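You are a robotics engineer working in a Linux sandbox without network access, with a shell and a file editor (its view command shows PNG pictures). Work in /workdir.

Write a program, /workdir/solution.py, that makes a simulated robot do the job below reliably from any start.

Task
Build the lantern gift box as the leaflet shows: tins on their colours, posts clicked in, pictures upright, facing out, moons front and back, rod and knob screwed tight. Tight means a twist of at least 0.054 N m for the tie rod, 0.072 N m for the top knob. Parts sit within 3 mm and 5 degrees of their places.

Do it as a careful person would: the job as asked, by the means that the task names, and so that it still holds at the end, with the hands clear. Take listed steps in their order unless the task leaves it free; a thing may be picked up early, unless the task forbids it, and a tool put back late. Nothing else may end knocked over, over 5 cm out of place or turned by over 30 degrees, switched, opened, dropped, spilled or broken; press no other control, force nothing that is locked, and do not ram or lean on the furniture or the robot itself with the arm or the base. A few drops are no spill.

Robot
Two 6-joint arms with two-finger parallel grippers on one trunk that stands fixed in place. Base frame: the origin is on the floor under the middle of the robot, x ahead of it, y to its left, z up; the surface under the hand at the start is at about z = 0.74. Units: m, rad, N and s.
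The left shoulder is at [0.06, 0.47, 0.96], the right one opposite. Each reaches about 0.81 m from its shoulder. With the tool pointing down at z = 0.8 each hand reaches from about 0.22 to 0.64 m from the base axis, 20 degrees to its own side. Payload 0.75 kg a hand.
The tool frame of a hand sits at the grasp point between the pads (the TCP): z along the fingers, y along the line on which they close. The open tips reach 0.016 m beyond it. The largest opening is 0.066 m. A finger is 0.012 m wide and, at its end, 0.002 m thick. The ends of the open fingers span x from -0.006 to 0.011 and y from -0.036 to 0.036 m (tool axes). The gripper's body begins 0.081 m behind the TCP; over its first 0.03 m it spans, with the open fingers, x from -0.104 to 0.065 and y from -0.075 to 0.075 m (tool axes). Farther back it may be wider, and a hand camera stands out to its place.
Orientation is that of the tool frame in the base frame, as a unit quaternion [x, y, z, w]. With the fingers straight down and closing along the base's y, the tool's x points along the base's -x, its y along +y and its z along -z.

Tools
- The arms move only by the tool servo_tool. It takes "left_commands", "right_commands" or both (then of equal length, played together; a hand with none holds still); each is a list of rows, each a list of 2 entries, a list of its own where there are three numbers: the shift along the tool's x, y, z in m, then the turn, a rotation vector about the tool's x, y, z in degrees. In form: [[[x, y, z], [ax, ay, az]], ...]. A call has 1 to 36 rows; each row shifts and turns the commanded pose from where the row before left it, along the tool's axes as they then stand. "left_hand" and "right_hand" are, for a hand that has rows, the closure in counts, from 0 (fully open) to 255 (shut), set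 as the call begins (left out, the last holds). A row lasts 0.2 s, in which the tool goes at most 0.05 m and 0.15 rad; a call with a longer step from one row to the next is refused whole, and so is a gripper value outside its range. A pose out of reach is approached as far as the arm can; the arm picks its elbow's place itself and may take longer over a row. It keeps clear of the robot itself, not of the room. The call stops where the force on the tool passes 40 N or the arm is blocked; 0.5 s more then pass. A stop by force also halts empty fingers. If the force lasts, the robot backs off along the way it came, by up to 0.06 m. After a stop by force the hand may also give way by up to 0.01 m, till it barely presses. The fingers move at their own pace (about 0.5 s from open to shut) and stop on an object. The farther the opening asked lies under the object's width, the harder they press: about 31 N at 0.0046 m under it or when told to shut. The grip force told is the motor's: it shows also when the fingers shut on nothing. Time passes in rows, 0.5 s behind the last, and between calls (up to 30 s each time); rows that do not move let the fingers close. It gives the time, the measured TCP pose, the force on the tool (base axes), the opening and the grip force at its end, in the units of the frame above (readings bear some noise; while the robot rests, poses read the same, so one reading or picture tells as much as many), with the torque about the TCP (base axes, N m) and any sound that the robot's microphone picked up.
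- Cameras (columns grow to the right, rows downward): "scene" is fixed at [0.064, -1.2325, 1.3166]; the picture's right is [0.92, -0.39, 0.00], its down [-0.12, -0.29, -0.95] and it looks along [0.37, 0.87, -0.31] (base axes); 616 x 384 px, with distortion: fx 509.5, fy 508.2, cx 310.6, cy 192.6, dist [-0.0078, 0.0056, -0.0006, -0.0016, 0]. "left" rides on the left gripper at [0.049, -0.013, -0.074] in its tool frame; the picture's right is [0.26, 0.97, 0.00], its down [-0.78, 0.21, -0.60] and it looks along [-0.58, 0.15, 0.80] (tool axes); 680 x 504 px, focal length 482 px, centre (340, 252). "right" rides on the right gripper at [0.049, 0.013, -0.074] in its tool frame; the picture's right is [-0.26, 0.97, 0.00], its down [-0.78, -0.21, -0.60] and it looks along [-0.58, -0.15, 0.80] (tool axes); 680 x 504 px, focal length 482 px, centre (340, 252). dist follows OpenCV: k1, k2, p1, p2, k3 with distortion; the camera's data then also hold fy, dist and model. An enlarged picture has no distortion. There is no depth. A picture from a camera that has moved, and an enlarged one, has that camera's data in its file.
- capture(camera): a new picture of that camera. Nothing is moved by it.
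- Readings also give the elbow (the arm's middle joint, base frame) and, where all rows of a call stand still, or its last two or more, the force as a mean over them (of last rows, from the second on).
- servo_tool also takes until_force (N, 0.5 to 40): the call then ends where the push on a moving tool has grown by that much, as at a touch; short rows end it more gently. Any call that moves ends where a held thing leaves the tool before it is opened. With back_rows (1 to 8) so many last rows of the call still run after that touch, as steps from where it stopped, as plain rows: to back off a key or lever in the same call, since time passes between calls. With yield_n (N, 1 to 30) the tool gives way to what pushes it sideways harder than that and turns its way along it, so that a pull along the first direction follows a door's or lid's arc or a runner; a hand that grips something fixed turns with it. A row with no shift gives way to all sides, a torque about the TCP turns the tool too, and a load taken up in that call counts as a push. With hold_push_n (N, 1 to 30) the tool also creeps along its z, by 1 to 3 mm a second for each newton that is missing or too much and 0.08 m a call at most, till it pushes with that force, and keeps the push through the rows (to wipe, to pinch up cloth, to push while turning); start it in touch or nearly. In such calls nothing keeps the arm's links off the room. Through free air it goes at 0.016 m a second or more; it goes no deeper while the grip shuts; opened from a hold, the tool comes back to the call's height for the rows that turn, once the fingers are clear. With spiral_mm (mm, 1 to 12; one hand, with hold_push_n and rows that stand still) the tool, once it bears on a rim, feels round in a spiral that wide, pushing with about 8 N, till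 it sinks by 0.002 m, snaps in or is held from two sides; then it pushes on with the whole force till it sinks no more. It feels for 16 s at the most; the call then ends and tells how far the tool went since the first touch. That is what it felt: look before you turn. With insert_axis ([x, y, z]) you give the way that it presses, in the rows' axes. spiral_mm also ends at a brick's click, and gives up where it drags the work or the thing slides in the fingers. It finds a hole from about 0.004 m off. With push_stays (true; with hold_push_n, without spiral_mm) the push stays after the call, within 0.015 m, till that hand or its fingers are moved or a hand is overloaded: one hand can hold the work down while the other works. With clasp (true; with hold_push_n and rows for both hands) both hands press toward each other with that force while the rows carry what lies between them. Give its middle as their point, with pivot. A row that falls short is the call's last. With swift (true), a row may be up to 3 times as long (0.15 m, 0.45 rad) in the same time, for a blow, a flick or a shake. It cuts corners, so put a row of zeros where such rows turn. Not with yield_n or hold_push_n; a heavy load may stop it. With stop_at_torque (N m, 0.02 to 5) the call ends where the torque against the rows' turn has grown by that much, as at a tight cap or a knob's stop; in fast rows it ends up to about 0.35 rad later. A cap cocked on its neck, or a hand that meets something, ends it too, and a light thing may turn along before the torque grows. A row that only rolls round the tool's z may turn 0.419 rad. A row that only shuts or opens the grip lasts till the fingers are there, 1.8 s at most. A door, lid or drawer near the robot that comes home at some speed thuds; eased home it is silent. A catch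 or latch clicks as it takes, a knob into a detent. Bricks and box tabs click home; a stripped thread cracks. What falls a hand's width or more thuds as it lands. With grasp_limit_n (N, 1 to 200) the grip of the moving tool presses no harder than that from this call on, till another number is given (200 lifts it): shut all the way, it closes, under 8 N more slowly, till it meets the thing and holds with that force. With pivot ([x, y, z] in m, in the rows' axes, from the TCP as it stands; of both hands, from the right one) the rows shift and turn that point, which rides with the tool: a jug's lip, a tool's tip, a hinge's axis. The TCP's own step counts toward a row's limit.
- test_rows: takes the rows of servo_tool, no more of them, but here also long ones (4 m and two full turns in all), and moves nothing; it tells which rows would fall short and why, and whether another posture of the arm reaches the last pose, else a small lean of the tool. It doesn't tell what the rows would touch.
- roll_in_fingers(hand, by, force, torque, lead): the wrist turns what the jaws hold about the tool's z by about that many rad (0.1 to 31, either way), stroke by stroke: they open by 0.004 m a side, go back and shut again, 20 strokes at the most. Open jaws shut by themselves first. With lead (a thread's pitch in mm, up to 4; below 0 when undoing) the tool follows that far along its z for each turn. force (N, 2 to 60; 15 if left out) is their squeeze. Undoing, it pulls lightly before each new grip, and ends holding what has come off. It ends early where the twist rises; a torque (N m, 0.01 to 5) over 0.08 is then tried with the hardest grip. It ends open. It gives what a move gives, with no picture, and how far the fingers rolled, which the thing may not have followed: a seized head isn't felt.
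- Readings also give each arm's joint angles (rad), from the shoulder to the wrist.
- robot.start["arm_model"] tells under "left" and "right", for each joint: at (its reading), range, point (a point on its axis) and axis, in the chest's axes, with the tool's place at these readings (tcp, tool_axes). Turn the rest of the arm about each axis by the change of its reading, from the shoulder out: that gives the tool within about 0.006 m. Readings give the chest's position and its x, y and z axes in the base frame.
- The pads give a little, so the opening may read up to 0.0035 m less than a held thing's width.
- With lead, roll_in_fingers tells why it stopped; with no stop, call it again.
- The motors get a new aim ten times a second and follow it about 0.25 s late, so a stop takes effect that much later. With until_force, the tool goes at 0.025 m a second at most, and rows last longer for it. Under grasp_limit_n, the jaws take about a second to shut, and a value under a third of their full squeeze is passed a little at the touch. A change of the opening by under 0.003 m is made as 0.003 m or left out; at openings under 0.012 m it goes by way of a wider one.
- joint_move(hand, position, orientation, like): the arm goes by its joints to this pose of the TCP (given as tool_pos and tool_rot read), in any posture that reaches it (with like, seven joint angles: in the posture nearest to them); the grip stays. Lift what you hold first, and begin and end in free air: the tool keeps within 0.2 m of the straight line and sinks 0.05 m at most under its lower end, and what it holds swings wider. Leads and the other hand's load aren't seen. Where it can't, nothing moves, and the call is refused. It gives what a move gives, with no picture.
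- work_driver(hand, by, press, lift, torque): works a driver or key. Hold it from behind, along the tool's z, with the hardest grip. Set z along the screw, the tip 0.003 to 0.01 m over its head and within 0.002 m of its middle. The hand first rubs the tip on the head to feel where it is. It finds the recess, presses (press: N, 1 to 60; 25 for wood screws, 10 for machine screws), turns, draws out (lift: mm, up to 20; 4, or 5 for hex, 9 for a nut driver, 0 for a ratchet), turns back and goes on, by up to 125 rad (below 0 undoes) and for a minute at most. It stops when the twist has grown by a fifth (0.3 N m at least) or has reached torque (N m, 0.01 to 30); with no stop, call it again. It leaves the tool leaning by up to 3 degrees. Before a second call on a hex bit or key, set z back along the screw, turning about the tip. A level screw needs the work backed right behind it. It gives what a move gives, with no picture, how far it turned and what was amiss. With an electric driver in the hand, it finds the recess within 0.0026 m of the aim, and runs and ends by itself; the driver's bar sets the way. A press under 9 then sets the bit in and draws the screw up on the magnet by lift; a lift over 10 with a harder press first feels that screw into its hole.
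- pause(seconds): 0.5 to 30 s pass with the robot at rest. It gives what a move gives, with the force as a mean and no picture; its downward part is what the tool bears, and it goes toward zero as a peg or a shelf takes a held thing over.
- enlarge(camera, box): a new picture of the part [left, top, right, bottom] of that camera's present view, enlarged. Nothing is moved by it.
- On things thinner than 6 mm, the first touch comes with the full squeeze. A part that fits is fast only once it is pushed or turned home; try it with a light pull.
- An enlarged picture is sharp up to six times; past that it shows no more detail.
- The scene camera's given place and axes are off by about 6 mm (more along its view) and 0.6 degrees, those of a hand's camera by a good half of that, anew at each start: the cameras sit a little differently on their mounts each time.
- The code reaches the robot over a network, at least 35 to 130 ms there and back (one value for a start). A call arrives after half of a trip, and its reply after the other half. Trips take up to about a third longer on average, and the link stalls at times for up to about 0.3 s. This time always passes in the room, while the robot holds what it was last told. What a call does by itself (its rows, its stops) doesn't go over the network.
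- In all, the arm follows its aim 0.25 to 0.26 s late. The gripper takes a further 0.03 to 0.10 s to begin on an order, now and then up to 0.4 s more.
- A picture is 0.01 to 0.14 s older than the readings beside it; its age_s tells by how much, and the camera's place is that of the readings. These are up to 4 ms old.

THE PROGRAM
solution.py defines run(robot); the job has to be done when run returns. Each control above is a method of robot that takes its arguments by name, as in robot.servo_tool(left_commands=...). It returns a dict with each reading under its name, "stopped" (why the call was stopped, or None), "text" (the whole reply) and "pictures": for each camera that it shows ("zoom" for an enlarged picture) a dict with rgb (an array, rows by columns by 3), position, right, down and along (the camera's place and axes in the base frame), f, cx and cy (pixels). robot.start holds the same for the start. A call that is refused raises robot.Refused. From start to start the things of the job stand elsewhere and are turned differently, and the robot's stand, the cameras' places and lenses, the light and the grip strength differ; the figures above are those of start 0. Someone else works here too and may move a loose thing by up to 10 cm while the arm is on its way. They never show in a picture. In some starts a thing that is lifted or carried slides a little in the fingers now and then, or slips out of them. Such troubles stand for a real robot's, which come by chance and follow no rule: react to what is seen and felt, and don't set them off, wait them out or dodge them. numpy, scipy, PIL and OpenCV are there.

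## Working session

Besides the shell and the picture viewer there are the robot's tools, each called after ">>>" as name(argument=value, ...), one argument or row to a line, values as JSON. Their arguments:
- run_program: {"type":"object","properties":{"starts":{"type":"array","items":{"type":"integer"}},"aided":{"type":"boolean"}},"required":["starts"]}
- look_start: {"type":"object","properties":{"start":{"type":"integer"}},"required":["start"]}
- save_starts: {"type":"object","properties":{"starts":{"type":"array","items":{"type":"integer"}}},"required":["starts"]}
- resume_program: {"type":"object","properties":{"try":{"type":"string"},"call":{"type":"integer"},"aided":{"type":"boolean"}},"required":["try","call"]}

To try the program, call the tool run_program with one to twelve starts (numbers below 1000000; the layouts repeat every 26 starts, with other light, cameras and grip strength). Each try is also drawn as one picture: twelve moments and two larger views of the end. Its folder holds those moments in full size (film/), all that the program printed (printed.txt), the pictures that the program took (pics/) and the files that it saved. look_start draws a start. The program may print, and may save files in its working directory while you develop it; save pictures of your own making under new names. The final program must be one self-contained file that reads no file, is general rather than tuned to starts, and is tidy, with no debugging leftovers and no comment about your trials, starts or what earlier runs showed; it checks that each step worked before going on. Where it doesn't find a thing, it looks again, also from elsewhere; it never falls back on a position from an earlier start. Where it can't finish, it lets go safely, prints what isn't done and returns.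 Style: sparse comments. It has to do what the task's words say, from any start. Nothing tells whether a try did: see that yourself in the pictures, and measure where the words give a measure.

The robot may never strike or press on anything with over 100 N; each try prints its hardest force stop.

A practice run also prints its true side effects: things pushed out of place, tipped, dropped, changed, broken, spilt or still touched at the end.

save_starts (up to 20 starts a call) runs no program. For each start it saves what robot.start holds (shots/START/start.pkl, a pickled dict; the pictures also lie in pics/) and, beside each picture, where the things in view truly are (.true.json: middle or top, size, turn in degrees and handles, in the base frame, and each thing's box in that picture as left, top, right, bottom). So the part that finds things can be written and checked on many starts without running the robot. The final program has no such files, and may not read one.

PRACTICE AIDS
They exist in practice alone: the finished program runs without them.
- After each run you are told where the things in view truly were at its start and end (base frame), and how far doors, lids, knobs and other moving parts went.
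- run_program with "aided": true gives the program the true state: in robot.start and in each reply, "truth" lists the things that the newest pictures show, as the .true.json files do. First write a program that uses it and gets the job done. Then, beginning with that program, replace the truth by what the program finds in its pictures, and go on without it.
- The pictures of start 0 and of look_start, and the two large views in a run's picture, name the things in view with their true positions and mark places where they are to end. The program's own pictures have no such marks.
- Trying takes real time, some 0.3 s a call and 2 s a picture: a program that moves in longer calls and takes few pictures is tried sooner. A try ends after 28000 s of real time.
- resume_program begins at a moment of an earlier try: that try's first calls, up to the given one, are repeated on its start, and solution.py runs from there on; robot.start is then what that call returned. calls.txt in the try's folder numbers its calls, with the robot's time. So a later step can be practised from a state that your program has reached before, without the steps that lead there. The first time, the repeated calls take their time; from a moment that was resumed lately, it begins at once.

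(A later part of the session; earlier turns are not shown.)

```bash
cd /workdir; cat src/g_job.py | head -c 29000
```

```text
# ---------------------------------------------------------------- the job

BENCH = np.array([0.28, 0.002])  # where both hands reach the box with their fingers upright
SPOT = np.array([0.29, 0.25])  # free table beside it


class Mouth:
    """Where a corner of a held part, its toe, enters a hole. Poses are mm and degrees from there, x toward the toe."""

    def __init__(self, arm, part, base, toe, depth, heading=None):
        self.arm, self.part, self.base = arm, part, base
        self.toe = level(*np.array(toe) * MM, np.arctan2(toe[1], toe[0]) if heading is None else heading)
        self.entry = shifted(part.goal, EZ * depth * MM) @ self.toe
        self.last, self.path = None, []

    @property
    def pose(self):
        return self.base.pose @ self.entry

    @property
    def state(self):
        return untwist(inv(self.pose) @ self.part.pose @ self.toe) / spread(1, 1)

    def tool(self, *x):
        return self.pose @ twist(np.r_[x, np.zeros(6 - len(x))] * spread(1, 1)) @ inv(self.part.T @ self.toe)

    def hover(self, *x):
        self.arm.move(self.tool(*x), 0.005, still=2)
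        self.arm.settle(self.tool(*x), self.pose[:3, 3], (1.2, 1.2, 2), 3)
        self.last = np.r_[self.state, 0, 0, 0]

    def push(self, *x, force=(0, 0, 0), wait=True, step=3.0):
        """Steers the toe toward a pose, with the arm's springs set to press it on with a force (N)."""
        x = np.r_[x, np.zeros(6 - len(x)), force]
        n = int(np.abs((x - self.last) * [1, 1, 1, 1, 1, 1, 3, 3, 1]).max() / step) + 1
        for y in np.linspace(self.last, x, n + 1)[1:]:
            strain = self.arm.strain(self.pose[:3, :3] @ y[6:], apply(self.pose, y[:3] * MM))
            self.path.append(self.arm.solve(self.tool(*y[:6])) + strain)
        self.last = x
        if wait:
            path, self.path = self.path, []
            if self.arm.follow(path, still=1, touching=True):
                self.last = np.r_[self.state, 0, 0, 0]
            note("      push", x[:6], x[6:], "->", self.state, self.arm.force)  #dbg
        return self.state

    def glide(self, depths):
        """Lets the part down in stages, as long as it runs freely."""
        for z in depths:
            sag = self.arm.sag
            stopped = self.arm.move(self.tool(0, 0, z), 0.006)
            note("      slide", self.state, self.arm.force)  #dbg
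            if stopped or self.state[2] > z + 6:
                self.arm.sag = self.arm.sag if stopped else sag
                self.arm.ease()
                return

    def withdraw(self, height):
        self.arm.ease()
        self.arm.move(shifted(self.arm.pose, EZ * (height - min(self.state[2], 0)) * MM), 0.004, still=3)


def way_through(*stops):
    return [blend(a, b, s) for a, b in zip(stops, stops[1:])
            for s in np.linspace(0, 1, int(norm(untwist(inv(a) @ b) * [1, 1, 1, 0, 0, 0.15]) / 0.012) + 2)[1:]]


class Job(Kit):
    def slide(self, arms, body, holds, poses):
        """Drags a body over the table through these poses, by the best of the holds (cost, the fingertips' place, width)."""
        start, grips = body.T, []
        for arm, (cost, hold, width), tilt in itertools.product(arms, holds, (10, 20, 30, 36, 44)):
            R = hold[:3, :3] @ aim(0, tilt * DEG)
            G = frame(hold[:3, 3] - R @ FINGERTIP, R)
            path = arm.sweep([shifted(start, EZ * 0.04) @ G] + [shifted(T @ G, EZ * 0.002) for T in [start] + poses])
            share = (len(path) - 2) / len(poses)
            if arm.load is None and share > 0.3 and self.gap(arm, path[1], [body, *arm.mate.bodies], width + 0.02) > 0.002:
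                cost += tilt + 20 * np.abs(path)[:, 3].max() + 100 * arms.index(arm) + (share < 1) * (150 - 100 * share)
                grips.append((cost, arm, G, width, path))
        if not grips:
            raise Trouble(f"the {body.name} is out of reach")
        _, arm, G, width, path = min(grips, key=lambda g: g[0])
        note("   hold", arm.side, G[:3, 3] / MM, G[:3, 2])  #dbg
        self.rest(arm.mate)
        arm.grip(width + 0.025)
        self.travel(arm, path[0])
        self.confirm(arm, body)
        arm.settle(shifted(start @ G, EZ * 0.026), within=(2, 2, 3))
        arm.move(start @ G, 0.005)
        arm.settle(start @ G, within=(2, 2, 1.5))
        arm.grip(0.0)
        note("pinch", arm.opening, arm.force)  #dbg
        if abs(arm.opening - width) > 0.008:
            raise Missing(body, "isn't between the fingers")
        self.calibration.forget(body)
        try:
            arm.drag(path[2:])
        finally:
            T = arm.pose @ inv(G)
            body.T = level(*T[:2, 3], start[2, 3], yaw_of(T))
        arm.ease()
        arm.grip(width + 0.02)
        arm.move(shifted(arm.pose, EZ * 0.05))
        arm.grip(0.066)

    def way_to_bench(self):
        """Poses of the base on its way along the rack to the bench."""
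        base, start = self.base, self.base.T
        square_on = yaw_of(start) - wrap(yaw_of(start) - yaw_of(self.rack.T), np.pi / 2)
        end = level(*BENCH, TABLE + FEET, yaw_of(start) - wrap(yaw_of(start), np.pi / 2))
        x = apply(inv(self.rack.T), start[:3, 3])[0]
        skin = base.shape.skin[base.shape.skin[:, 2] > 0.01]

        def lane(y):
            return [level(*apply(self.rack.T, (at, y, 0))[:2], TABLE + FEET, square_on) for at in (x - 0.02, min(x - 0.03, -0.225))]

        def risk(poses):
            room = [min(b.shape.gap(apply(inv(b.pose) @ T, skin), 0.03) for b in self.things if not b.rides_on(base)) for T in poses]
            return np.sum(np.exp(-np.array(room) / 0.005) + 0.01)
        return min([way_through(start, end)] + [way_through(start, *lane(y), end) for y in np.arange(-0.24, -0.3, -0.01)], key=risk)

    def place_base(self, within=0.007):
        """Slides the base to the bench, by the web between two wells or by something on it, and measures it there."""
        base, turns = self.base, [frame(R=R) for R in quarters()]
        for attempt in range(3):
            if norm(base.place[:2] - BENCH) < (0.007 if attempt else within) and abs(wrap(yaw_of(base.T), np.pi / 2)) < 7 * DEG:
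                return
            holds = [(3 * side, A @ frame(np.array([side * WELL, 0, DECK - 9]) * MM), 0.017) for A in turns for side in (-1, 1)]
            holds += [(40 * (1 + (part.name == "tin")), part.T @ frame(EZ * (part.shape.skin[:, 2].max() - 0.02)) @ A, part.width)
                      for part in self.family(base, ("base", "panel")) for A in turns]
            self.slide([self.right, self.left], base, holds, self.way_to_bench())
            for arm in (self.right, self.left):
                if arm.load is None:
                    self.rest(arm.mate)
                    looks = [((-70 * arm.sign,), 0.28, (15,)), ((-130 * arm.sign, -120 * arm.sign), 0.28, (10,))]
                    self.calibrate(arm, base, self.family(base, ["panel"]), EZ * DECK * MM, looks, 1)
            note("   bench", base.place / MM, yaw_of(base.T) / DEG)  #dbg

    def slide_rack(self, goal):
        """Slides the rack by the web between two of its empty holes."""
        webs = [(-y / 5, frame(np.array([TIN_SLOTS[0][0], y, RACK_TOP - 7]) * MM), 0.025) for y in (-68, 0, 68)]
        self.slide([self.left], self.rack, webs, way_through(self.rack.T, goal))
        self.relocate(self.rack)
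        note("   rack at", self.rack.place / MM, yaw_of(self.rack.T) / DEG, "for", goal[:2, 3] / MM, yaw_of(goal) / DEG)  #dbg

    def bring_rack(self, panel, grips):
        """Draws the rack nearer and turns it a little, if the panel is beyond the arm's reach."""
        rack, arm = self.rack, self.left

        def stretch(T, panel):
            return min(arm.chain.stretch(shifted(T @ panel.slot @ G, EZ * 0.03)) for G in grips)
        for attempt in range(3):
            if panel.parent is not rack or stretch(rack.T, panel) < 0.972:
                return
            self.rack_home = rack.T if self.rack_home is None else self.rack_home
            shifts = sorted(itertools.product(range(0, -120, -5), range(0, 100, 5)), key=norm)
            goals = (level(*rack.place[:2] + np.array(shift) * MM, TABLE, 15 * DEG) for shift in shifts)
            goal = next((T for T in goals if all(stretch(T, other) < 0.95 for other in self.panels if other.parent is rack)
                         and self.base.shape.gap(apply(inv(self.base.T) @ T, rack.shape.skin), 0.03) > 0.02), None)
            if goal is None:
                raise Trouble("the panels are out of reach")
            self.slide_rack(goal)

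    def return_rack(self):
        for attempt in range(3):
            if self.rack_home is None or norm(untwist(inv(self.rack_home) @ self.rack.T) / spread(20, 12)) < 1:
                return
            self.slide_rack(self.rack_home)

    def grasp(self, arm, part, G, opening, axial=False):
        T = part.pose @ G
        back = (-T[:3, 2] if axial else EZ) * (apply(part.pose, part.shape.skin)[:, 2].max() - T[2, 3] + 0.026)
        arm.grip(opening)
        self.travel(arm, arm.solve(shifted(T, back), np.zeros(6)))
        self.confirm(arm, part)
        T = part.pose @ G
        arm.settle(shifted(T, back), within=(1.5, 1.5, 6), tries=3)
        arm.move(T, 0.01, still=2)
        arm.settle(T, within=(1.5, 1.5, 3), tries=3)
        before = arm.pose  #dbg
        arm.grip(0.0)
        note("   gripped", arm.opening / MM, untwist(inv(before) @ arm.pose) / spread(1, 1))  #dbg
        if not 0.4 * part.width < arm.opening < part.width + 0.004:
            raise Missing(part, "isn't between the fingers")

    @staticmethod
    def shut_on(arm, pose, G):
        """The pose in the hand of a part that stood so, once the fingers have centred it."""
        return twist(untwist(inv(arm.pose) @ pose @ G) * [1, 0, 1, 0, 1, 0]) @ inv(G)

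    def take(self, arm, part, options, opening, lifts, release=None, axial=False):
        """Picks a part up by the best of the options; gives the grip and the place that go with it."""
        G, place = self.choose(arm, part, options, opening, lifts, release)
        self.grasp(arm, part, G, opening, axial)
        part.origin, stocked = part.pose, part.parent is self.rack
        part.parent, part.T, arm.load = arm.hand, self.shut_on(arm, part.origin, G), part
        arm.move(shifted(arm.pose, EZ * lifts[0]), 0.01)
        if not stocked:
            self.back_off(arm)
        return G, place

    def hold(self, arm, part, options, opening, lifts, release=None):
        """Gets a part into the hand, with a grip that serves to build it in."""
        if arm.load is None:
            part.grip, place = self.take(arm, part, options, opening, lifts, release)
            part.goal = inv(self.base.pose) @ place
        elif self.has_slid(part):
            self.regrip(arm, part)

    def has_slid(self, part):
        change = untwist(part.T @ part.grip)
        return norm(change[:3]) > 0.011 or norm(change[3:]) > {"rod": 2.5, "knob": 6}.get(part.name, 9) * DEG

    def mind(self, arm, part):
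        if self.watch(arm, part) < 0.35:
            raise Trouble(f"the {part.name} doesn't show in the fingers")
        if self.has_slid(part):
            raise Trouble(f"the {part.name} has slid in the fingers")

    def regrip(self, arm, part):
        """Stands the part on the table, where the loosened fingers keep it upright while they go over to its grip."""
        held, G, opening = inv(part.T), part.grip, part.width + 0.011
        spots = [level(*SPOT + [0, y], TABLE, yaw * DEG) for y in (-0.03, 0.03) for yaw in range(-180, 180, 30)] if arm is self.left else [part.origin]
        spot = max(spots, key=lambda S: self.ease_of(arm, [S @ blend(held, G, s) for s in (0, 0.5, 1)], opening=opening))
        note("   spot", spot[:3, 3], yaw_of(spot) / DEG)  #dbg
        self.travel(arm, arm.solve(shifted(spot, EZ * 0.035) @ held, np.zeros(6)))
        arm.grip(0.0, 10)
        arm.move(shifted(spot, -EZ * 0.001) @ held, 0.005, still=2)
        note("   stood", untwist(inv(spot) @ part.pose) / spread(1, 1), arm.force)  #dbg
        spot = level(*part.place[:2], spot[2, 3], yaw_of(part.pose))
        arm.ease()
        if part.name in ("post", "rod"):
            arm.grip(0.0, 4)
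        else:
            arm.grip(opening)
        arm.move(spot @ G, 0.01, still=2)
        arm.settle(spot @ G, within=(1.5, 1.5, 2), tries=3)
        part.T = self.shut_on(arm, spot, G)
        arm.grip(0.0)
        arm.move(shifted(arm.pose, EZ * 0.03), 0.01)

    def release(self, arm, part, opening, lift):
        arm.ease()
        arm.load = None
        part.parent, part.T = self.base, part.goal
        arm.grip(opening)
        arm.move(shifted(arm.pose, EZ * lift), 0.015, still=0)
        if not self.seated(arm.mate, part):
            raise Missing(part, "isn't in its place")

    def observe(self, arm, points, poses, stay=True):
        """Puts the other hand's camera where it sees the points and stays out of the way of these poses."""
        closing = np.arctan2(poses[0][1, 1], poses[0][0, 1]) / DEG
        azimuths = sorted(range(20, 170, 10), key=lambda a: abs(wrap(arm.sign * a - closing, 180)) + 0.6 * abs(a - 90))
        ghosts = [body for T in poses for body in arm.ghost(arm.solve(T, np.zeros(6)))]
        if arm.mate.opening < 0.05:
            arm.mate.grip(0.066)
        waiting = arm.q
        self.travel(arm.mate, self.viewpoint(arm.mate, points, arm.sign * np.array(azimuths), (0.27, 0.32, 0.38), (15, 25, 5),
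                                             (arm.load,), ghosts, stay and not self.stray), still=4)
        if np.abs(arm.q - waiting).max() > 0.05:
            self.travel(arm, waiting, make_way=False)

    def ease_of(self, arm, poses, ignore=(), opening=None):
        """Room and comfort of the arm at these poses; higher is better."""
        joints = [arm.chain.solve(T, 0.0, 0.98) for T in poses]
        if any(q is None for q in joints):
            return -np.inf
        return min(self.gap(arm, q, [*ignore, *arm.mate.bodies], opening, 0.01, False) / MM
                   - abs(q[3]) - 3 * arm.chain.stretch(T) - 4 * max(0, 0.7 - q[4]) - 20 * max(0, abs(q[5]) - 2.4) for q, T in zip(joints, poses))

    def lead_in(self, arm, part, depth, toes, lean, dip):
        """Dips a leaning part's lowest corner into its hole, draws it against the wall, and rights it there."""
        mouth = max((Mouth(arm, part, self.base, toe, depth) for toe in toes),
                    key=lambda m: self.ease_of(arm, [m.tool(-4.5, 0, 32, 0, lean), m.tool(0, 0, 0, 0, lean)], [self.base])
                    + 0.1 * self.stray * self.dice.uniform())
        note("   lean toward", mouth.pose[:3, 0])  #dbg
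        hole = apply(self.base.pose @ part.goal, EZ * depth * MM)
        points = [hole + EZ * z + 0.008 * np.array([a, b, 0]) for a, b in CORNERS for z in (0.002, 0.025, 0.05)]
        self.travel(arm, arm.solve(mouth.tool(-4.5, 0, 32, 0, lean), np.zeros(6)))
        self.observe(arm, points, [mouth.tool(5, 0, -3, 0, lean), mouth.tool(0, 0, -depth), arm.pose])
        aside = 0.0
        for attempt in range(4):
            self.mind(arm, part)
            mouth.hover(-4.5, 0, 5, 0, lean)
            mouth.push(-4.5, 0, -dip, 0, lean)
            mouth.push(0, 0, -dip - 0.5, 0, lean, wait=False)
            for push in (1.2, 2.2, 3.2):
                if mouth.push(0, 0, -dip - 0.5, 0, lean, force=(push, 0, -1.5))[0] > -1.5:
                    break
            if norm(mouth.state[:2]) < 7:
                mouth.push(0, 0, -dip - 1, 0, 0.7 * lean, force=(1.5, 0, -3.5), wait=False)
                mouth.push(0, aside, -dip - 2, force=(1.5, 0, -3.5), wait=False)
                for sway in ((0, -2), (2, 0), (-2, 0), (0, 2), (0, -3.5)):
                    state = mouth.push(0, aside, -8, *sway, force=(0.8, 0, -3))
                    if norm(state[:2]) > 10:
                        break
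                    if state[2] < -5:
                        return mouth
                    aside = np.clip(aside - 0.25 * state[1], -4, 4)
            mouth.withdraw(20)
        raise Trouble(f"the {part.name} doesn't go in")

    def place_tin(self, i):
        arm, tin = self.left, self.tins[i]
        if tin.parent is self.base:
            return
        grips = [(tilt - 2 * depth, frame(EZ * (TIN_HEIGHT - depth) * MM, aim(heading * DEG, tilt * DEG)))
                 for heading in (-60, -30, 0, 30) for tilt in (5, 15, 25) for depth in (12, 22)]
        places = [self.base.pose @ level(*self.wells[i], k * np.pi / 4) for k in range(8)]
        self.hold(arm, tin, [(*grip, place) for grip in grips for place in places], 0.056, (0.04, 0.1), 0.05)
        mouth = self.lead_in(arm, tin, WELL_DEPTH, [rot(EZ * k * np.pi / 4) @ (20, 0, 0) for k in range(8)], 10, 4)
        mouth.push(0, 0, -WELL_DEPTH, force=(0, 0, -2))
        self.watch(arm, tin)
        note("   seen", mouth.state)  #dbg
        if norm(mouth.state[:2]) > 3.5 or mouth.state[2] > 3 - WELL_DEPTH:
            raise Trouble("a tin doesn't sink into its well")
        self.release(arm, tin, 0.05, 0.06)

    def place_post(self, i):
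        arm, post = self.left, self.posts[i]
        if post.parent is not self.base:
            sockets = [np.array(corner) * MM for corner in square(SOCKET, DECK - TENON)]
            socket = max((p for p in sockets if all(norm(other.T[:3, 3] - p) > 0.01 for other in self.posts[:i])),
                         key=lambda p: apply(self.base.pose, p) @ [0.2, 1, 0])
            grips = [(tilt + h / 3, frame(EZ * h * MM, aim(heading * DEG, tilt * DEG)))
                     for heading in (-90, 0, 90) for tilt in (0, 5, 12, 20, 28) for h in (90, 110, 125)]
            places = [self.base.pose @ level(*socket, k * np.pi / 2) for k in range(4)]
            self.hold(arm, post, [(*grip, place) for grip in grips for place in places], 0.034, (0.045, 0.08))
            mouth = self.lead_in(arm, post, TENON, square(5.9, 0), 15, 2.4)
            arm.snapped = False
            for force in (8, 13, 18, 23, 28):
                if mouth.push(0, 0, -TENON, force=(0, 0, -force))[2] < -TENON - 4 or arm.snapped:
                    break
            note("   snapped", arm.snapped, force, mouth.state)  #dbg
            post.fast = arm.snapped
            if not post.fast:
                self.watch(arm, post)
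                if norm(mouth.state[:2]) > 3 or mouth.state[2] > -7:
                    raise Trouble("a post doesn't sink into its socket")
            self.release(arm, post, 0.034, 0.17 - post.grip[2, 3])
        if not post.fast:
            self.press_home(arm, post)

    def press_home(self, arm, post):
        """Presses on a post's top with the shut fingers till it clicks."""
        top, R = apply(post.pose, EZ * POST_HEIGHT * MM), (post.pose @ post.grip)[:3, :3]
        T = frame(top - R @ FINGERTIP, R)
        self.travel(arm, arm.solve(shifted(T, EZ * 0.02), np.zeros(6)))
        arm.grip(0.0)
        arm.settle(shifted(T, EZ * 0.008), top + EZ * 0.008, (1, 1, 3), 4)
        arm.snapped = False
        arm.follow(arm.line(T, 0.003), touching=True)
        for force in (8, 14, 20, 26, 32):
            if arm.snapped or arm.follow([arm.solve(T) + arm.strain(-force * EZ, top)], touching=True):
                break
        note("   pressed", arm.snapped, force, arm.force, untwist(inv(T) @ arm.pose) / spread(1, 1))  #dbg
        arm.ease()
        arm.move(shifted(arm.pose, EZ * 0.025), 0.015, still=0)
        post.fast = arm.snapped
        if not post.fast:
            raise Trouble("a post doesn't click")

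    def seek(self, mouth):
        """Rubs a held nut over the end of its screw till it drops on."""
        arm, part = mouth.arm, mouth.part
        for attempt in range(6):
            self.mind(arm, part)
            mouth.hover(0, 0, 3)
            mouth.push(0, 0, 0, wait=False)
            depth = mouth.push(0, 0, -0.5, force=(0, 0, -2))[2]
            for n, x in enumerate((0, 0.8, 1.6, 0, -0.8, -1.6)):
                if depth > -1.3:
                    depth = mouth.push(x, 2.5 * (-1) ** n, -1, force=(0, 0.7 * (-1) ** n, -2), step=1.5)[2]
            mouth.push(0, 0, -2.5, force=(0, 0, -5 if depth < -1.3 else -2))
            self.mind(arm, part)
            note("   seen", mouth.state)  #dbg
            if -6 < mouth.state[2] < -1.8 and norm(mouth.state[:2]) < 2.5:
                part.parent, part.T, arm.load = self.base, part.goal, None
                return
            mouth.withdraw(8)
        raise Trouble(f"the {part.name} doesn't find its thread")

    def screw(self, arm, part, free_run, tight, squeeze=200):
        """Screws a part down; near its seat in short strokes, since slipping fingers soon wander off it."""
        height, twists = (part.pose @ part.grip)[2, 3] + 0.006, []

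        def centre(within):
            arm.settle(frame((*self.base.place[:2], height), aim(yaw_of(arm.pose @ frame(R=aim(0).T)))), within=(within, within, 4), tries=3)
        while len(twists) < 32:
            turn, before = min(2.7 - arm.wound, max(0.45, free_run - part.turned)), arm.wound
            if turn > 0.5:
                if arm.roll(turn, turn / (2 * np.pi) * MM, 0.2, stop_at_torque=0.04):
                    free_run = min(free_run, part.turned + 6)
                else:
                    part.drags.append(arm.torque[2])
            else:
                arm.roll(turn, 0.0, 0.06)
                twists.append(arm.torque[2] - np.median(part.drags or [0.1]))
            part.turned += arm.wound - before
            note("   turned", round(part.turned, 2), arm.torque[2], arm.opening, np.array(twists[-1:]))  #dbg
            arm.grip(part.width + 0.02)
            if len(twists) > 3 and np.mean(twists[-4:]) > 0.8 * tight and sorted(twists)[-2] > 1.3 * tight:
                break
            if arm.wound > 2.1:
                centre(3)
                arm.roll(-2.7 - arm.wound)
            centre(1.3)
            arm.grip(0.0, squeeze)
            if arm.opening < 0.4 * part.width:
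                raise Missing(part, "isn't between the fingers")
            arm.follow([arm.q + arm.strain(-4 * EZ, arm.pose[:3, 3])], touching=True, still=0)
        else:
            arm.grip(part.width + 0.02)
            if np.mean(twists[-12:]) < 0.7 * tight:
                raise Trouble(f"the {part.name} doesn't get tight")
        arm.move(shifted(arm.pose, EZ * (part.shape.skin[:, 2].max() + 0.025 - part.grip[2, 3])), 0.015, still=0)
        if not self.seated(arm.mate, part):
            raise Missing(part, "isn't in its place")

    def place_rod(self):
        arm, rod = self.left, self.rod
        if rod.parent is self.base:
            self.grasp(arm, rod, rod.grip, 0.034)
        else:
            square_on, foot = wrap(yaw_of(self.base.T), np.pi / 2), apply(self.base.pose, EZ * DECK * MM)
            options = [(h / 3, frame(EZ * h * MM, aim(heading * DEG)), level(*foot, square_on - heading * DEG))
                       for heading in range(-180, 180, 15) for h in (162, 175, 190)]
            self.hold(arm, rod, options, 0.034, (0.035, 0.08))
            mouth = Mouth(arm, rod, self.base, (0, 0, 0), STUD, square_on - yaw_of(self.base.pose @ rod.goal))
            self.travel(arm, arm.solve(mouth.tool(0, 0, 75), np.zeros(6)))
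            self.observe(arm, [mouth.pose[:3, 3] + np.array(p) * MM for z in (2, 20, 40) for p in square(4, z)], [mouth.tool(0)])
            self.mind(arm, rod)
            mouth.hover(0, 0, 14)
            self.seek(mouth)
        self.screw(arm, rod, 35, 0.054)

    @staticmethod
    def edge_grip(offset, tilt, depth):
        """On a panel's top edge, the hand tilted in the panel's plane."""
        return frame(np.array([0, offset, PANEL_HEIGHT - depth]) * MM, aim(-np.pi / 2, tilt * DEG))

    def find_grooves(self, mouth, tip):
        """One low corner of the panel finds its groove first, then the other."""
        mouth.hover(-2, 0, 4, 0, tip)
        mouth.push(-2, 0, 0, 0, tip, wait=False)
        if not any(mouth.push(-2, y, -2, 0, tip, force=(0, 0.25 * y, -2), step=1.5)[2] < -2.5 for y in (0, 2.5, -2.5)):
            return False
        if not any(mouth.push(0.5, y, -7, 0, tip, force=(1.2, 0.2 * y, -1.5), step=1.5)[0] > -2 for y in (0, 2.5, -2.5)):
            return False
        for yaw in (0, 1.5, -1.5, 2.5, -2.5):
            state = mouth.push(0.5, 0, -9, 0, 0.5, yaw, force=(1.0, 0, -2), step=1.0)
            if state[2] + 2.1 * state[4] < -3:
                break
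        self.watch(mouth.arm, mouth.part)
        x, y, z, _, tip, yaw = mouth.state
        note("   seen", mouth.state)  #dbg
        return (max(z, z + 2.1 * tip) < -2 and max(abs(x), abs(y), abs(y - 2.1 * yaw)) < 5
                and mouth.push(0, 0, -18, force=(0, 0, -1.5), step=5)[2] < -13)

    def slot_panel(self, arm, panel):
        depth, tip = POST_HEIGHT - TENON, 3.0
        mouth = max((Mouth(arm, panel, self.base, (0, y, 0), depth) for y in (-60.4, 60.4)),
                    key=lambda m: self.ease_of(arm, [m.tool(-2, 0, 24, 0, tip)]))
        self.travel(arm, arm.solve(mouth.tool(-2, 0, 24, 0, tip), np.zeros(6)))
        points = [apply(mouth.pose, np.array([x, y, z]) * MM) for x in (5, -10, -110, -126) for y in (-4, 4) for z in (2, 40)]
        self.observe(arm, points, [mouth.tool(0, 0, 10), mouth.tool(0, 0, -depth)], False)
        for attempt in range(4):
            self.mind(arm, panel)
            if self.find_grooves(mouth, tip):
                break
            mouth.withdraw(12)
        else:
            raise Trouble("a panel doesn't find its grooves")
        mouth.glide((-35, -55, -75, -95, -112, 5 - depth))
        self.watch(arm, panel)
        note("   seen", mouth.state)  #dbg
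        if mouth.state[2] > 10 - depth or norm(mouth.state[:2]) > 8:
            raise Trouble("a panel sticks in its grooves")
        self.release(arm, panel, 0.02, 0.045)

    def place_panel(self, i):
        arm, panel = self.left, self.panels[i]
        if panel.parent is self.base:
            return
        if arm.load is None:
            sides = [frame(R=R) @ frame(np.array([-SOCKET, 0, DECK]) * MM) for R in quarters()]
            sides = [T for T in sides if (abs(T[:3, 0] @ self.front) > 0.5) == (panel in self.moons)
                     and not any(other.parent is self.base and np.allclose(other.T, T) for other in self.panels)]
            panel.goal = min(sides, key=lambda T: apply(self.base.pose @ T, (0, 0, 0)) @ [-1, 1, 0])
            panel.grip = None
            options = [((offset == 0) * 5 - depth, self.edge_grip(offset, tilt, depth), None) for offset in (0, 20, 40) for tilt in (25, 35, 45) for depth in (9, 16)]
            self.bring_rack(panel, [G for _, G, _ in options])
            self.take(arm, panel, options, 0.04, (0.028, 0), axial=True)
        place = self.base.pose @ panel.goal

        def ease(G):
            return self.ease_of(arm, [shifted(place @ G, EZ * h) for h in (0.003, 0.157)], [panel], 0.012)
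        if panel.grip is None or ease(panel.grip) == -np.inf:
            grips = [(depth, self.edge_grip(offset, tilt, depth)) for offset in (-15, 0, 15) for tilt in (-35, -25, 25, 35, 45, 52) for depth in (9, 16)]
            panel.grip = max(grips, key=lambda g: 0.25 * g[0] + ease(g[1]))[1]
        note("   side", place[:3, 3], panel.grip[:3, 3] / MM, panel.grip[:3, 2])  #dbg
        if self.has_slid(panel):
            self.regrip(arm, panel)
        self.slot_panel(arm, panel)

    def place_roof(self, roof, size, rest):
        """Threads a roof over the rod, down to what it rests on, so many mm above the deck."""
        arm, depth, (_, _, eave, _, foot, _) = self.right, ROD_HEIGHT - rest, size
        if roof.parent is self.base:
            return
        if arm.load is None and roof.grip is None:
            self.find_roofs([roof])
        goal, opening, turns = frame(EZ * (DECK + rest - eave) * MM), roof.width + 0.02, [frame(R=R) for R in quarters()]
        options = [(tilt, A @ frame(EZ * (foot + 17) * MM, aim(0, tilt * DEG)), self.base.pose @ goal @ B)
                   for A in turns for B in turns for tilt in range(5, 35, 5)]
        self.hold(arm, roof, options, opening, (0.06, (depth + 25) * MM))
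        mouth = Mouth(arm, roof, self.base, (0, 0, eave), depth, 0.0)
        self.travel(arm, arm.solve(mouth.tool(0, 0, eave + 16), np.zeros(6)))
        points = [self.base.place + np.array(p) * MM for z in (DECK + 70, DECK + 135, DECK + ROD_HEIGHT + 20) for p in square(80, z)]
        self.observe(arm, points, [mouth.tool(0, 0, 20), mouth.tool(0, 0, -depth)], False)
        cross = np.array([(0, 0), (1, 0), (0, 1), (-1, 0), (0, -1)])
        for attempt in range(4):
            self.mind(arm, roof)
            mouth.hover(0, 0, 4)
            if (any(mouth.push(x, y, -5, force=(0.2 * x, 0.2 * y, -1))[2] < -3 for x, y in 3 * cross)
                    and any(mouth.push(x, y, -22, force=(0.2 * x, 0.2 * y, -1.5))[2] < -18 for x, y in 1.5 * cross)):
                break
            mouth.withdraw(10)
        else:
            rai
```

```bash
cd /workdir; cat src/g_job.py | tail -c +28900; cat src/h_run.py; cat src/f_find.py
```

```text
 in 1.5 * cross)):
                break
            mouth.withdraw(10)
        else:
            raise Trouble(f"the {roof.name} doesn't go over the rod")
        rim = eave - depth
        mouth.glide(np.linspace(-22, rim + 6, int(depth / 20) + 1)[1:])
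        for attempt in range(3):
            self.watch(arm, roof)
            if mouth.state[2] > rim + 16:
                raise Trouble(f"the {roof.name} sticks on the rod")
            mouth.last = np.r_[mouth.state, 0, 0, 0]
            if any(mouth.push(0, 0, rim - 3, 0, 0, yaw, force=(0, 0, -1.5), step=1.5)[2] < rim - 2 for yaw in (0, 1, -1, 2, -2, 3, -3)):
                mouth.push(0, 0, -depth, force=(0, 0, -3))
            self.watch(arm, roof)
            note("   seen", mouth.state)  #dbg
            if mouth.state[2] < 2.5 - depth:
                break
            arm.ease()
            arm.move(shifted(arm.pose, EZ * 0.005), 0.004, still=2)
        else:
            raise Trouble(f"the {roof.name} doesn't settle")
        self.release(arm, roof, opening, (depth - foot + 30) * MM)

    def stand_knob(self):
        """Takes the lying knob with the hand tilted one way, and stands it on the table with the hand tilted the other."""
        arm, knob = self.right, self.knob
        middle, axis = apply(knob.T, KNOB_MIDDLE), knob.T[:3, 2]
        side = unit(np.cross(EZ, axis))
        R = np.c_[np.cross(side, axis), side, axis]
        knob.T = frame(middle - R @ KNOB_MIDDLE, R)

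        def grip(tilt, roll):
            R = aim(0, tilt * DEG, roll)
            return frame(KNOB_MIDDLE - 0.009 * R[:, 2], R)
        spots = [level(0.31, y, TABLE, yaw * DEG) for y in (-0.27, -0.35) for yaw in range(0, 360, 30)]
        options = [(0, G, spot) for G in (grip(52, 0), grip(40, np.pi)) for spot in spots]
        lying = [level(0.36, -0.3, TABLE + 0.0144, yaw * DEG) @ frame(R=rot(EY * np.pi / 2)) @ frame(-KNOB_MIDDLE) for yaw in (-45, 0, 60, 120)]
        options += [(200, grip(90, roll), place) for roll in (0, np.pi) for place in lying]
        G, place = self.take(arm, knob, options, 0.056, (0.05, 0.04))
        self.travel(arm, arm.solve(shifted(place, EZ * 0.02) @ inv(knob.T), np.zeros(6)))
        T = shifted(place, EZ * -0.001) @ inv(knob.T)
        arm.move(T, 0.005, still=2)
        arm.settle(T, place[:3, 3], (3, 3, 1.5), 2)
        arm.ease()
        knob.parent, knob.T, arm.load = None, place, None
        arm.grip(0.056)
        arm.move(shifted(arm.pose, EZ * 0.05), 0.015, still=0)

    def place_knob(self):
        arm, knob = self.right, self.knob
        if knob.parent is self.base:
            self.grasp(arm, knob, knob.grip, 0.056)
        else:
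            if knob not in self.things:
                self.find_knob()
            for attempt in range(4):
                if arm.load is None and knob.T[2, 2] < 0.9:
                    self.stand_knob()
                    if not self.study_knob(apply(knob.T, KNOB_MIDDLE)):
                        raise Missing(knob)
            if arm.load is None:
                if knob.T[2, 2] < 0.9:
                    raise Trouble("the knob won't stand")
                knob.T = frame(apply(knob.T, KNOB_MIDDLE) - KNOB_MIDDLE)
            square_on, foot = wrap(yaw_of(self.base.T), np.pi / 2), apply(self.base.pose, EZ * (DECK + KNOB_SEAT) * MM)
            options = [(0, frame(EZ * 0.028, aim(heading * DEG)), level(*foot, square_on - heading * DEG)) for heading in range(-180, 180, 15)]
            self.hold(arm, knob, options, 0.056, (0.04, 0.025))
            mouth = Mouth(arm, knob, self.base, (0, 0, 0), ROD_HEIGHT - KNOB_SEAT, square_on - yaw_of(self.base.pose @ knob.goal))
            self.travel(arm, arm.solve(mouth.tool(0, 0, 16), np.zeros(6)))
            self.observe(arm, [mouth.pose[:3, 3] + np.array(p) * MM for z in (-30, -5, 20) for p in square(16, z)], [mouth.tool(0)], False)
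            self.seek(mouth)
        self.screw(arm, knob, 39, 0.072, 14)
class Lantern(Job):
    done = 0

    def steps(self):
        step = functools.partial
        return [("finding the rack", self.survey_rack), ("finding the base", self.survey_base),
                ("finding the roofs", step(self.find_roofs, self.roofs)), ("the base", self.place_base),
                *[(f"the {colour} tin", step(self.place_tin, i)) for i, colour in enumerate(COLOURS)],
                *[(f"post {i + 1}", step(self.place_post, i)) for i in range(4)],
                ("the tie rod", self.place_rod),
                *[(f"panel {n + 1}", step(self.place_panel, i)) for n, i in enumerate((1, 0, 3, 2))],
                ("the large roof", step(self.place_roof, self.roofs[0], LARGE_ROOF, 130)),
                ("the small roof", step(self.place_roof, self.roofs[1], SMALL_ROOF, 174)),
                ("the top knob", self.place_knob), ("putting the rack back", self.return_rack)]

    def recover(self):
        """Gets the hands clear and finds what has gone astray."""
        for arm in self.arms:
            arm.ease()
            if arm.load is None and arm.opening < 0.05:
                arm.grip(arm.opening + 0.016)
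            self.back_off(arm)
        while self.astray:
            body = self.astray[-1]
            if body in (self.base, self.rack):
                self.relocate(body)
            else:
                self.find_part(body)
            self.astray.remove(body)

    def persist(self, step):
        """Tries a step till it works, looking from other places each time; gives the last trouble if it never does."""
        self.stray, self.astray, last = 0.0, [], None
        for attempt in range(8):
            try:
                if attempt:
                    self.stray = self.dice.uniform(-18, 18) if attempt > 1 else 0.0
                    self.recover()
                if self.done > 3:
                    self.place_base(0.018)
                step()
                return None
            except Trouble as trouble:
                last = trouble
                note("RETRY", trouble, [f"{f.name}:{f.lineno}" for f in __import__("traceback").extract_tb(trouble.__traceback__)][1:])  #dbg
                if isinstance(trouble, Missing) and trouble.body not in self.astray:
                    self.astray.append(trouble.body)
        return last

    def let_go(self, arm):
        """Puts what the hand holds back where it came from, and clears the hand."""
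        self.astray = []
        self.recover()
        if arm.load is not None:
            part = arm.load
            T = (part.origin if part.slot is None else self.rack.pose @ part.slot) @ inv(part.T)
            self.travel(arm, arm.solve(shifted(T, EZ * 0.04), np.zeros(6)))
            arm.settle(shifted(T, EZ * 0.025), T[:3, 3], tries=3)
            arm.move(T, 0.004, still=2)
            part.attach(None)
            arm.load = None
            self.recover()
        self.rest(arm)

    def build(self):
        steps = self.steps()
        while self.done < len(steps):
            note("STEP", self.done, steps[self.done][0])  #dbg
            trouble = self.persist(steps[self.done][1])
            if trouble:
                print(f"Stopped because {trouble}. Not done: {', '.join(name for name, _ in steps[self.done:])}.")
                break
            self.done += 1
            save(self, f"step{self.done}")  #dbg
        for arm in self.arms:
            try:
                self.let_go(arm)
            except Trouble as trouble:
                print(f"The {arm.side} hand isn't parked because {trouble}.")


def run(robot):
    Lantern(robot).build()
# ---------------------------------------------------------------- finding the kit

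RACK_REGION = ((0.42, 0.66), (0.05, 0.38))
BASE_REGION = ((0.38, 0.70), (-0.22, 0.10))
TRAY_REGION = ((0.26, 0.72), (-0.60, -0.08))
COLOURS = ("orange", "green", "purple", "white")


def middle_of(region, height=0.03):
    return np.r_[np.mean(region, 1), TABLE + height]


def around(point, reach):
    return [(x - reach, x + reach) for x in point[:2]]


class Kit(Cell):
    """Knows the parts, and finds them on the table."""

    def __init__(self, robot):
        super().__init__(robot)

        def stock(name, shape, width, slots):
            return [Part(name, shape, width, slot, self.rack) for slot in slots]
        self.base, self.rack = Body("base", base_shape()), Body("rack", rack_shape())
        self.tins, self.posts = stock("tin", tin_shape(), 40, TIN_SLOTS), stock("post", post_shape(), 18, POST_SLOTS)
        self.panels, (self.rod,) = stock("panel", panel_shape(), 2, PANEL_SLOTS), stock("rod", rod_shape(), 12, [ROD_SLOT])
        self.roofs = [Part(name, roof_shape(*size), 2 * size[3]) for name, size in (("large roof", LARGE_ROOF), ("small roof", SMALL_ROOF))]
        self.knob = Part("knob", knob_shape(), 29)
        self.wells = self.front = self.moons = self.rack_home = None

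    def discover(self, arm, body, yaws, region, hidden=()):
        """Finds the base or the rack anew, which needs no calibrated arm."""
        self.calibration.forget(body)
        self.rest(arm.mate)
        before, middle, targets = body.T, middle_of(region, 0.05), self.family(body, ["panel"])
        stances = [level(0, 0, body.place[2], yaw * DEG) for yaw in yaws]
        scene = [other for other in self.scene if other not in hidden]

        def guesses(view):
            yield from self.candidates([view], body, scene, stances, region, 0.006)
            for reach in (40, 120):
                body.T = before
                Loose(body, 1, 1).hunt([view], targets, scene, (reach, reach, 0), (0, 0, 18), 12)
                yield body.T
        for azimuth in arm.heading(middle) - arm.sign * np.array([0, 25, -25, 45]):
            view = self.look(arm, middle, azimuth + np.array([0, 15, -15, 35, -35]), (0.42, 0.37, 0.3), (0, 10, 20), [*hidden, *self.family(body)])
            if not self.calibration.knows(arm):
                self.measure_mount(arm, [view])
            for body.T in guesses(view):
                if self.sight(arm, view, body, targets, 46, 0.55, hidden):
                    self.calibration.solve()
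                    return view
            body.T = before
        raise Missing(body, "is nowhere to be seen")

    def relocate(self, body):
        """Finds the base or the rack near where it was, turned much the same way."""
        arm = self.left if body is self.rack or self.right.load is not None else self.right
        self.discover(arm, body, yaw_of(body.T) / DEG + np.arange(-30, 31, 5), around(body.place, 0.14))

    def calibrate(self, arm, body, targets, focus, looks, least):
        """Sights a landmark from several sides; returns the views in which it was found."""
        views, failed = [], False
        for azimuths, distance, tilts in looks:
            try:
                view = self.look(arm, apply(body.T, focus), azimuths, (distance, distance + 0.05, distance + 0.12), tilts)
            except NoView:
                continue
            if self.sight(arm, view, body, targets, 60):
                self.calibration.solve()
                views.append(view)
            elif failed:
                raise Missing(body)
            else:
                failed = True
        if len(views) < least:
            raise Missing(body, "isn't clearly seen")
        return views

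    def survey_rack(self):
        arm, rack, views = self.left, self.rack, []
        targets = [rack, self.rod] + self.tins + self.posts + self.panels[:2]
        if not self.calibration.knows(arm):
            unknown = Body("unknown", Shape().box((380, 0, 740), (750, 520, 970)))
            rack.T, self.things = level(*middle_of(RACK_REGION, 0)), [unknown] + targets + self.panels[2:]
            views.append(self.discover(arm, rack, range(-21, 22, 3), RACK_REGION, [unknown]))
        self.things = targets + self.panels[2:]
        looks = [((-85, -70), 0.33, (10,)), ((-40,), 0.3, (30, 20)), ((15, 0), 0.36, (25, 10)), ((-25,), 0.33, (0,))]
        views += self.calibrate(arm, rack, targets, (-0.02, 0, 0.08), looks, 3)
        self.measure_mount(arm, views)
        self.calibration.solve()
        patch = np.array(square(8, TIN_HEIGHT) + [p for z in (35, 50, 74) for p in square(14.4, z) + ring(20.4, z, 2)[1::2]]) * MM
        self.tins = [self.tins[i] for i in self.sort_colours(arm, rack, [apply(tin.pose, patch) for tin in self.tins])]
        face = np.array([(-1.6, y, z) for y in (-45, -35, 35, 45) for z in (70, 90, 105, 115)]) * MM
        for (blue,) in self.tally(arm, rack, ["blue"], [apply(panel.pose, face) for panel in self.panels]):
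            if np.diff(np.sort(blue))[1] > 0.25:
                self.moons = [self.panels[i] for i in np.argsort(blue)[2:]]
                return

    def survey_base(self):
        arm, base, views = self.right, self.base, []
        if not self.calibration.knows(arm):
            base.T, self.things = level(*middle_of(BASE_REGION, FEET)), self.family(self.rack) + [base]
            views.append(self.discover(arm, base, range(0, 90, 5), BASE_REGION))
        self.rest(self.left)
        looks = [((100, 85), 0.3, (10, 20)), ((-5, 10), 0.3, (20, 10)), ((50,), 0.24, (35, 25)), ((45,), 0.28, (0, 10))]
        views += self.calibrate(arm, base, [base], EZ * DECK * MM, looks, 3)
        self.measure_mount(arm, views)
        self.calibration.solve()
        self.orient_base()
        self.rest(arm)
        self.calibrate(self.left, base, [base], EZ * DECK * MM, [((-70, -55, -45), 0.32, (15, 25, 35)), ((-95, -85, -60), 0.34, (25, 35, 15, 45))], 1)
        self.rest(self.left)

    def orient_base(self):
        """Finds each colour's well. The front, with the label, is the side of the orange and the green one."""
        wells = np.array(square(WELL, DECK - WELL_DEPTH)) * MM
        floors = [apply(self.base.pose, well + np.array(square(3, WELL_DEPTH + 0.5)) * MM) for well in wells]
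        self.wells = wells[self.sort_colours(self.right, self.base, floors)]
        self.front = unit((self.wells[0] + self.wells[1]) * [1, 1, 0])
        if norm(self.front) < 0.5:
            raise Missing(self.base, "isn't coloured as in the leaflet")

    def tally(self, arm, body, colours, patches):
        """The share of each colour in each patch of points on a body, from ever more views."""
        shares, counts, points = np.zeros((len(colours), len(patches))), np.zeros(len(patches)), np.vstack(patches)
        for n, turn in enumerate((0, 15, -15, 40, -40)):
            azimuths = arm.heading(points.mean(0)) + turn + np.array([0, 10, -10])
            view = self.look(arm, points, azimuths, (0.3, 0.35, 0.26)) if n else arm.capture()
            for i, P in enumerate(patches):
                P = P[view.clear(P, self.scene, margin=0.0)]
                if len(P):
                    counts[i] += len(P)
                    shares[:, i] += [view.shows(colour, P).sum() for colour in colours]
            if counts.min() >= 3:
                note("   tally", colours, (shares / counts).round(2).tolist(), counts)  #dbg
                yield shares / counts
        raise Missing(body, "doesn't show its colours")

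    def sort_colours(self, arm, body, patches):
        """Which of four patches has each of the tins' colours."""
        for shares in self.tally(arm, body, COLOURS[:3], patches):
            scores = sorted((shares[range(3), order[:3]].sum(), order) for order in itertools.permutations(range(4)))
            if scores[-1][0] - scores[-2][0] > 0.25:
                return list(scores[-1][1])

    def follow_rack(self, view):
        """The rack is light and shifts a little whenever something is drawn from it."""
        rack, before, targets = self.rack, self.rack.T, self.family(self.rack, ["panel"])
        self.calibration.forget(rack)
        loose = Loose(rack, (2, 2, 0.3), (0.05, 0.05, 1))
        starts = [before] + loose.guesses([view], targets, self.scene, (9, 9, 0), (0, 0, 3))
        hits, share = best_fit([view], targets, [loose], self.scene, starts).support()
        note("   rack", hits, round(share, 2), untwist(inv(before) @ rack.T) / spread(1, 1))  #dbg
        rack.T = level(*rack.place[:2], before[2, 3], yaw_of(rack.T)) if hits > 60 and share > 0.45 else before

    def confirm(self, arm, part):
        """Makes sure that a thing is within a few millimetres of where it is thought to be, and measures it anew if it is loose."""
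        view, before, stocked = arm.capture(), part.T, part.parent is self.rack
        if stocked:
            self.follow_rack(view)
        if stocked and part.name == "panel":
            Loose(part, 1, 1).hunt([view], [part], self.scene, (0, 5, 0), (0, 6, 0), 8)
        else:
            Loose(part, 1, 1).hunt([view], [part], self.scene, (6, 6, 0), 0, 4)
        fit = Fit([view], [part], [Loose(part, (2, 2, 0.7), (0.5, 0.5, 1.5))], self.scene, (10, 6, 3, 2))
        hits, share = fit.support()
        note("   confirm", part.name, fit.support(), untwist(inv(before) @ part.T) / spread(1, 1))  #dbg
        snap(view, self.family(self.rack) if stocked else [part], self.scene, "take")  #dbg
        found = hits > 25 and share > (0.35 if part.parent else 0.5)
        if not found or part.parent or part in (self.base, self.rack):
            part.T = before
        if not found:
            raise Missing(part)

    def seated(self, arm, part):
        """Whether the part shows in its place on the base."""
        view, box = arm.capture(), [body for body in self.family(self.base, ("tin", "panel")) if body is not part]
        loose = [Loose(part, 1, 1), Loose(self.base, (2, 2, 0.5), (0.1, 0.1, 1))]
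        fit = Fit([view], [part] + box, loose, self.scene, (8, 5, 3, 2))
        (hits, share), offset = fit.support([part]), loose[0].offset
        note("   seated", part.name, (hits, round(share, 2)), offset / spread(1, 1), loose[1].offset / spread(1, 1))  #dbg
        snap(view, [part] + box, self.scene, "seated")  #dbg
        fit.undo()
        return hits > 15 and share > 0.35 and norm(offset[:3]) < 0.003

    def glance(self, arm, part, turn=0):
        points = apply(part.pose, part.shape.skin[::max(1, len(part.shape.skin) // 40)])
        self.rest(arm.mate)
        azimuths = arm.heading(part.place) + turn + np.array([0, 20, -20, 40, -40, 60, -60])
        self.travel(arm, self.viewpoint(arm, points, azimuths, (0.26, 0.32), (15, 30, 5), [part]), still=4)

    def find_part(self, part):
        """Looks for a part in its place on the base, in its slot, and on the table."""
        arm = self.left if part.slot is not None else self.right
        arm.grip(0.066)
        if part.goal is not None and norm((self.base.pose @ part.goal)[:2, 3] - part.place[:2]) < 0.04:
            part.parent, part.T = self.base, part.goal
            for turn in (-30, 30):
                self.glance(arm, part, turn)
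                if self.seated(arm, part):
                    return
        if part.slot is not None:
            part.parent, part.T = self.rack, part.slot
            self.relocate(self.rack)
            self.glance(arm, part)
            self.confirm(arm, part)
        elif part is self.knob:
            self.find_knob()
        else:
            self.find_roofs([part])

    def tray_views(self):
        """Ever more views of the table on the right, to begin with two."""
        views = []
        for azimuth, point in ((20, (0.54, -0.28)), (-10, (0.5, -0.36)), (50, (0.46, -0.22)), (-30, (0.42, -0.46)), (10, (0.56, -0.46)), (60, (0.34, -0.3))):
            views.append(self.look(self.right, (*point, TABLE), (azimuth, azimuth + 15, azimuth - 15), (0.42, 0.36), keep=True))
            if len(views) > 1:
                yield views

    def find_roofs(self, roofs):
        self.things = [body for body in self.things if body not in roofs]
        stances = [level(0, 0, TABLE + TRAY_TOP * MM, yaw * DEG) for yaw in range(0, 90, 5)]
        for views in self.tray_views():
            for roof in [roof for roof in roofs if roof not in self.things]:
                scene, roof.parent = [roof, self.room] + self.things, None
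                for roof.T in self.candidates(views, roof, scene, stances, TRAY_REGION, 0.006):
                    Loose(roof, 1, 1).hunt(views, [roof], scene, (15, 15, 0), (0, 0, 9))
                    fit = Fit(views, [roof], [Loose(roof, (4, 4, 6), (1, 1, 3))], scene, (12, 8, 5, 3, 2))
                    note("   roof", roof.name, fit.support(), roof.place, yaw_of(roof.T) / DEG, rotvec(roof.T)[:2] / DEG)  #dbg
                    for view in views: snap(view, [roof], scene, "roof")  #dbg
                    if fit.support()[0] > 100 and fit.support()[1] > 0.55:
                        self.things.append(roof)
                        break
            if all(roof in self.things for roof in roofs):
                return
        raise Trouble("a roof is nowhere to be seen")

    def find_knob(self):
        knob, stances = self.knob, self.knob_stances(60)
        self.things = [body for body in self.things if body is not knob]
        knob.parent = None
        for views in self.tray_views():
            for T in self.candidates(views, knob, [self.room] + self.things, stances, TRAY_REGION, 0.005, 2):
                if self.study_knob(apply(T, KNOB_MIDDLE)):
                    return
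        raise Trouble("the knob is nowhere to be seen")

    @staticmethod
    def knob_stances(step):
        lying = [rot(EZ * yaw * DEG) @ rot(EY * np.pi / 2) for yaw in range(0, 360, step)]
        return [frame(EZ * (TABLE + 0.02) - R @ KNOB_MIDDLE, R) for R in [np.eye(3)] + lying]

    def study_knob(self, point):
        """Finds out from close by whether the knob stands or lies there, and how."""
        arm, knob = self.right, self.knob
        views = [self.look(arm, point, arm.heading(point) + side * np.array([35, 20, 50]), (0.2, 0.24), (10, 20, 0), keep=True) for side in (-1, 1)]
        fits, scene = [], [knob, self.room] + self.things
        for T in self.candidates(views, knob, scene, self.knob_stances(60), around(point, 0.015), 0.002, 1):
            for stance in self.knob_stances(30):
                knob.T = shifted(stance, apply(T, KNOB_MIDDLE) * [1, 1, 0])
                fit = Fit(views, [knob], [Loose(knob, 6, (15, 15, 0.01), frame(KNOB_MIDDLE))], scene, (16, 12, 8, 5, 3, 2))
                fits.append((*fit.support(), knob.T))
        hits, share, knob.T = max(fits, key=lambda fit: fit[0] * fit[1], default=(0, 0, knob.T))
        note("   knob", hits, share, apply(knob.T, KNOB_MIDDLE), knob.T[:3, 2], sorted(f[0] for f in fits)[::-1])  #dbg
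        for view in views: snap(view, [knob], scene, "knob")  #dbg
        if hits > 40 and share > 0.5:
            self.things = [body for body in self.things if body is not knob] + [knob]
            return True
        return False
```

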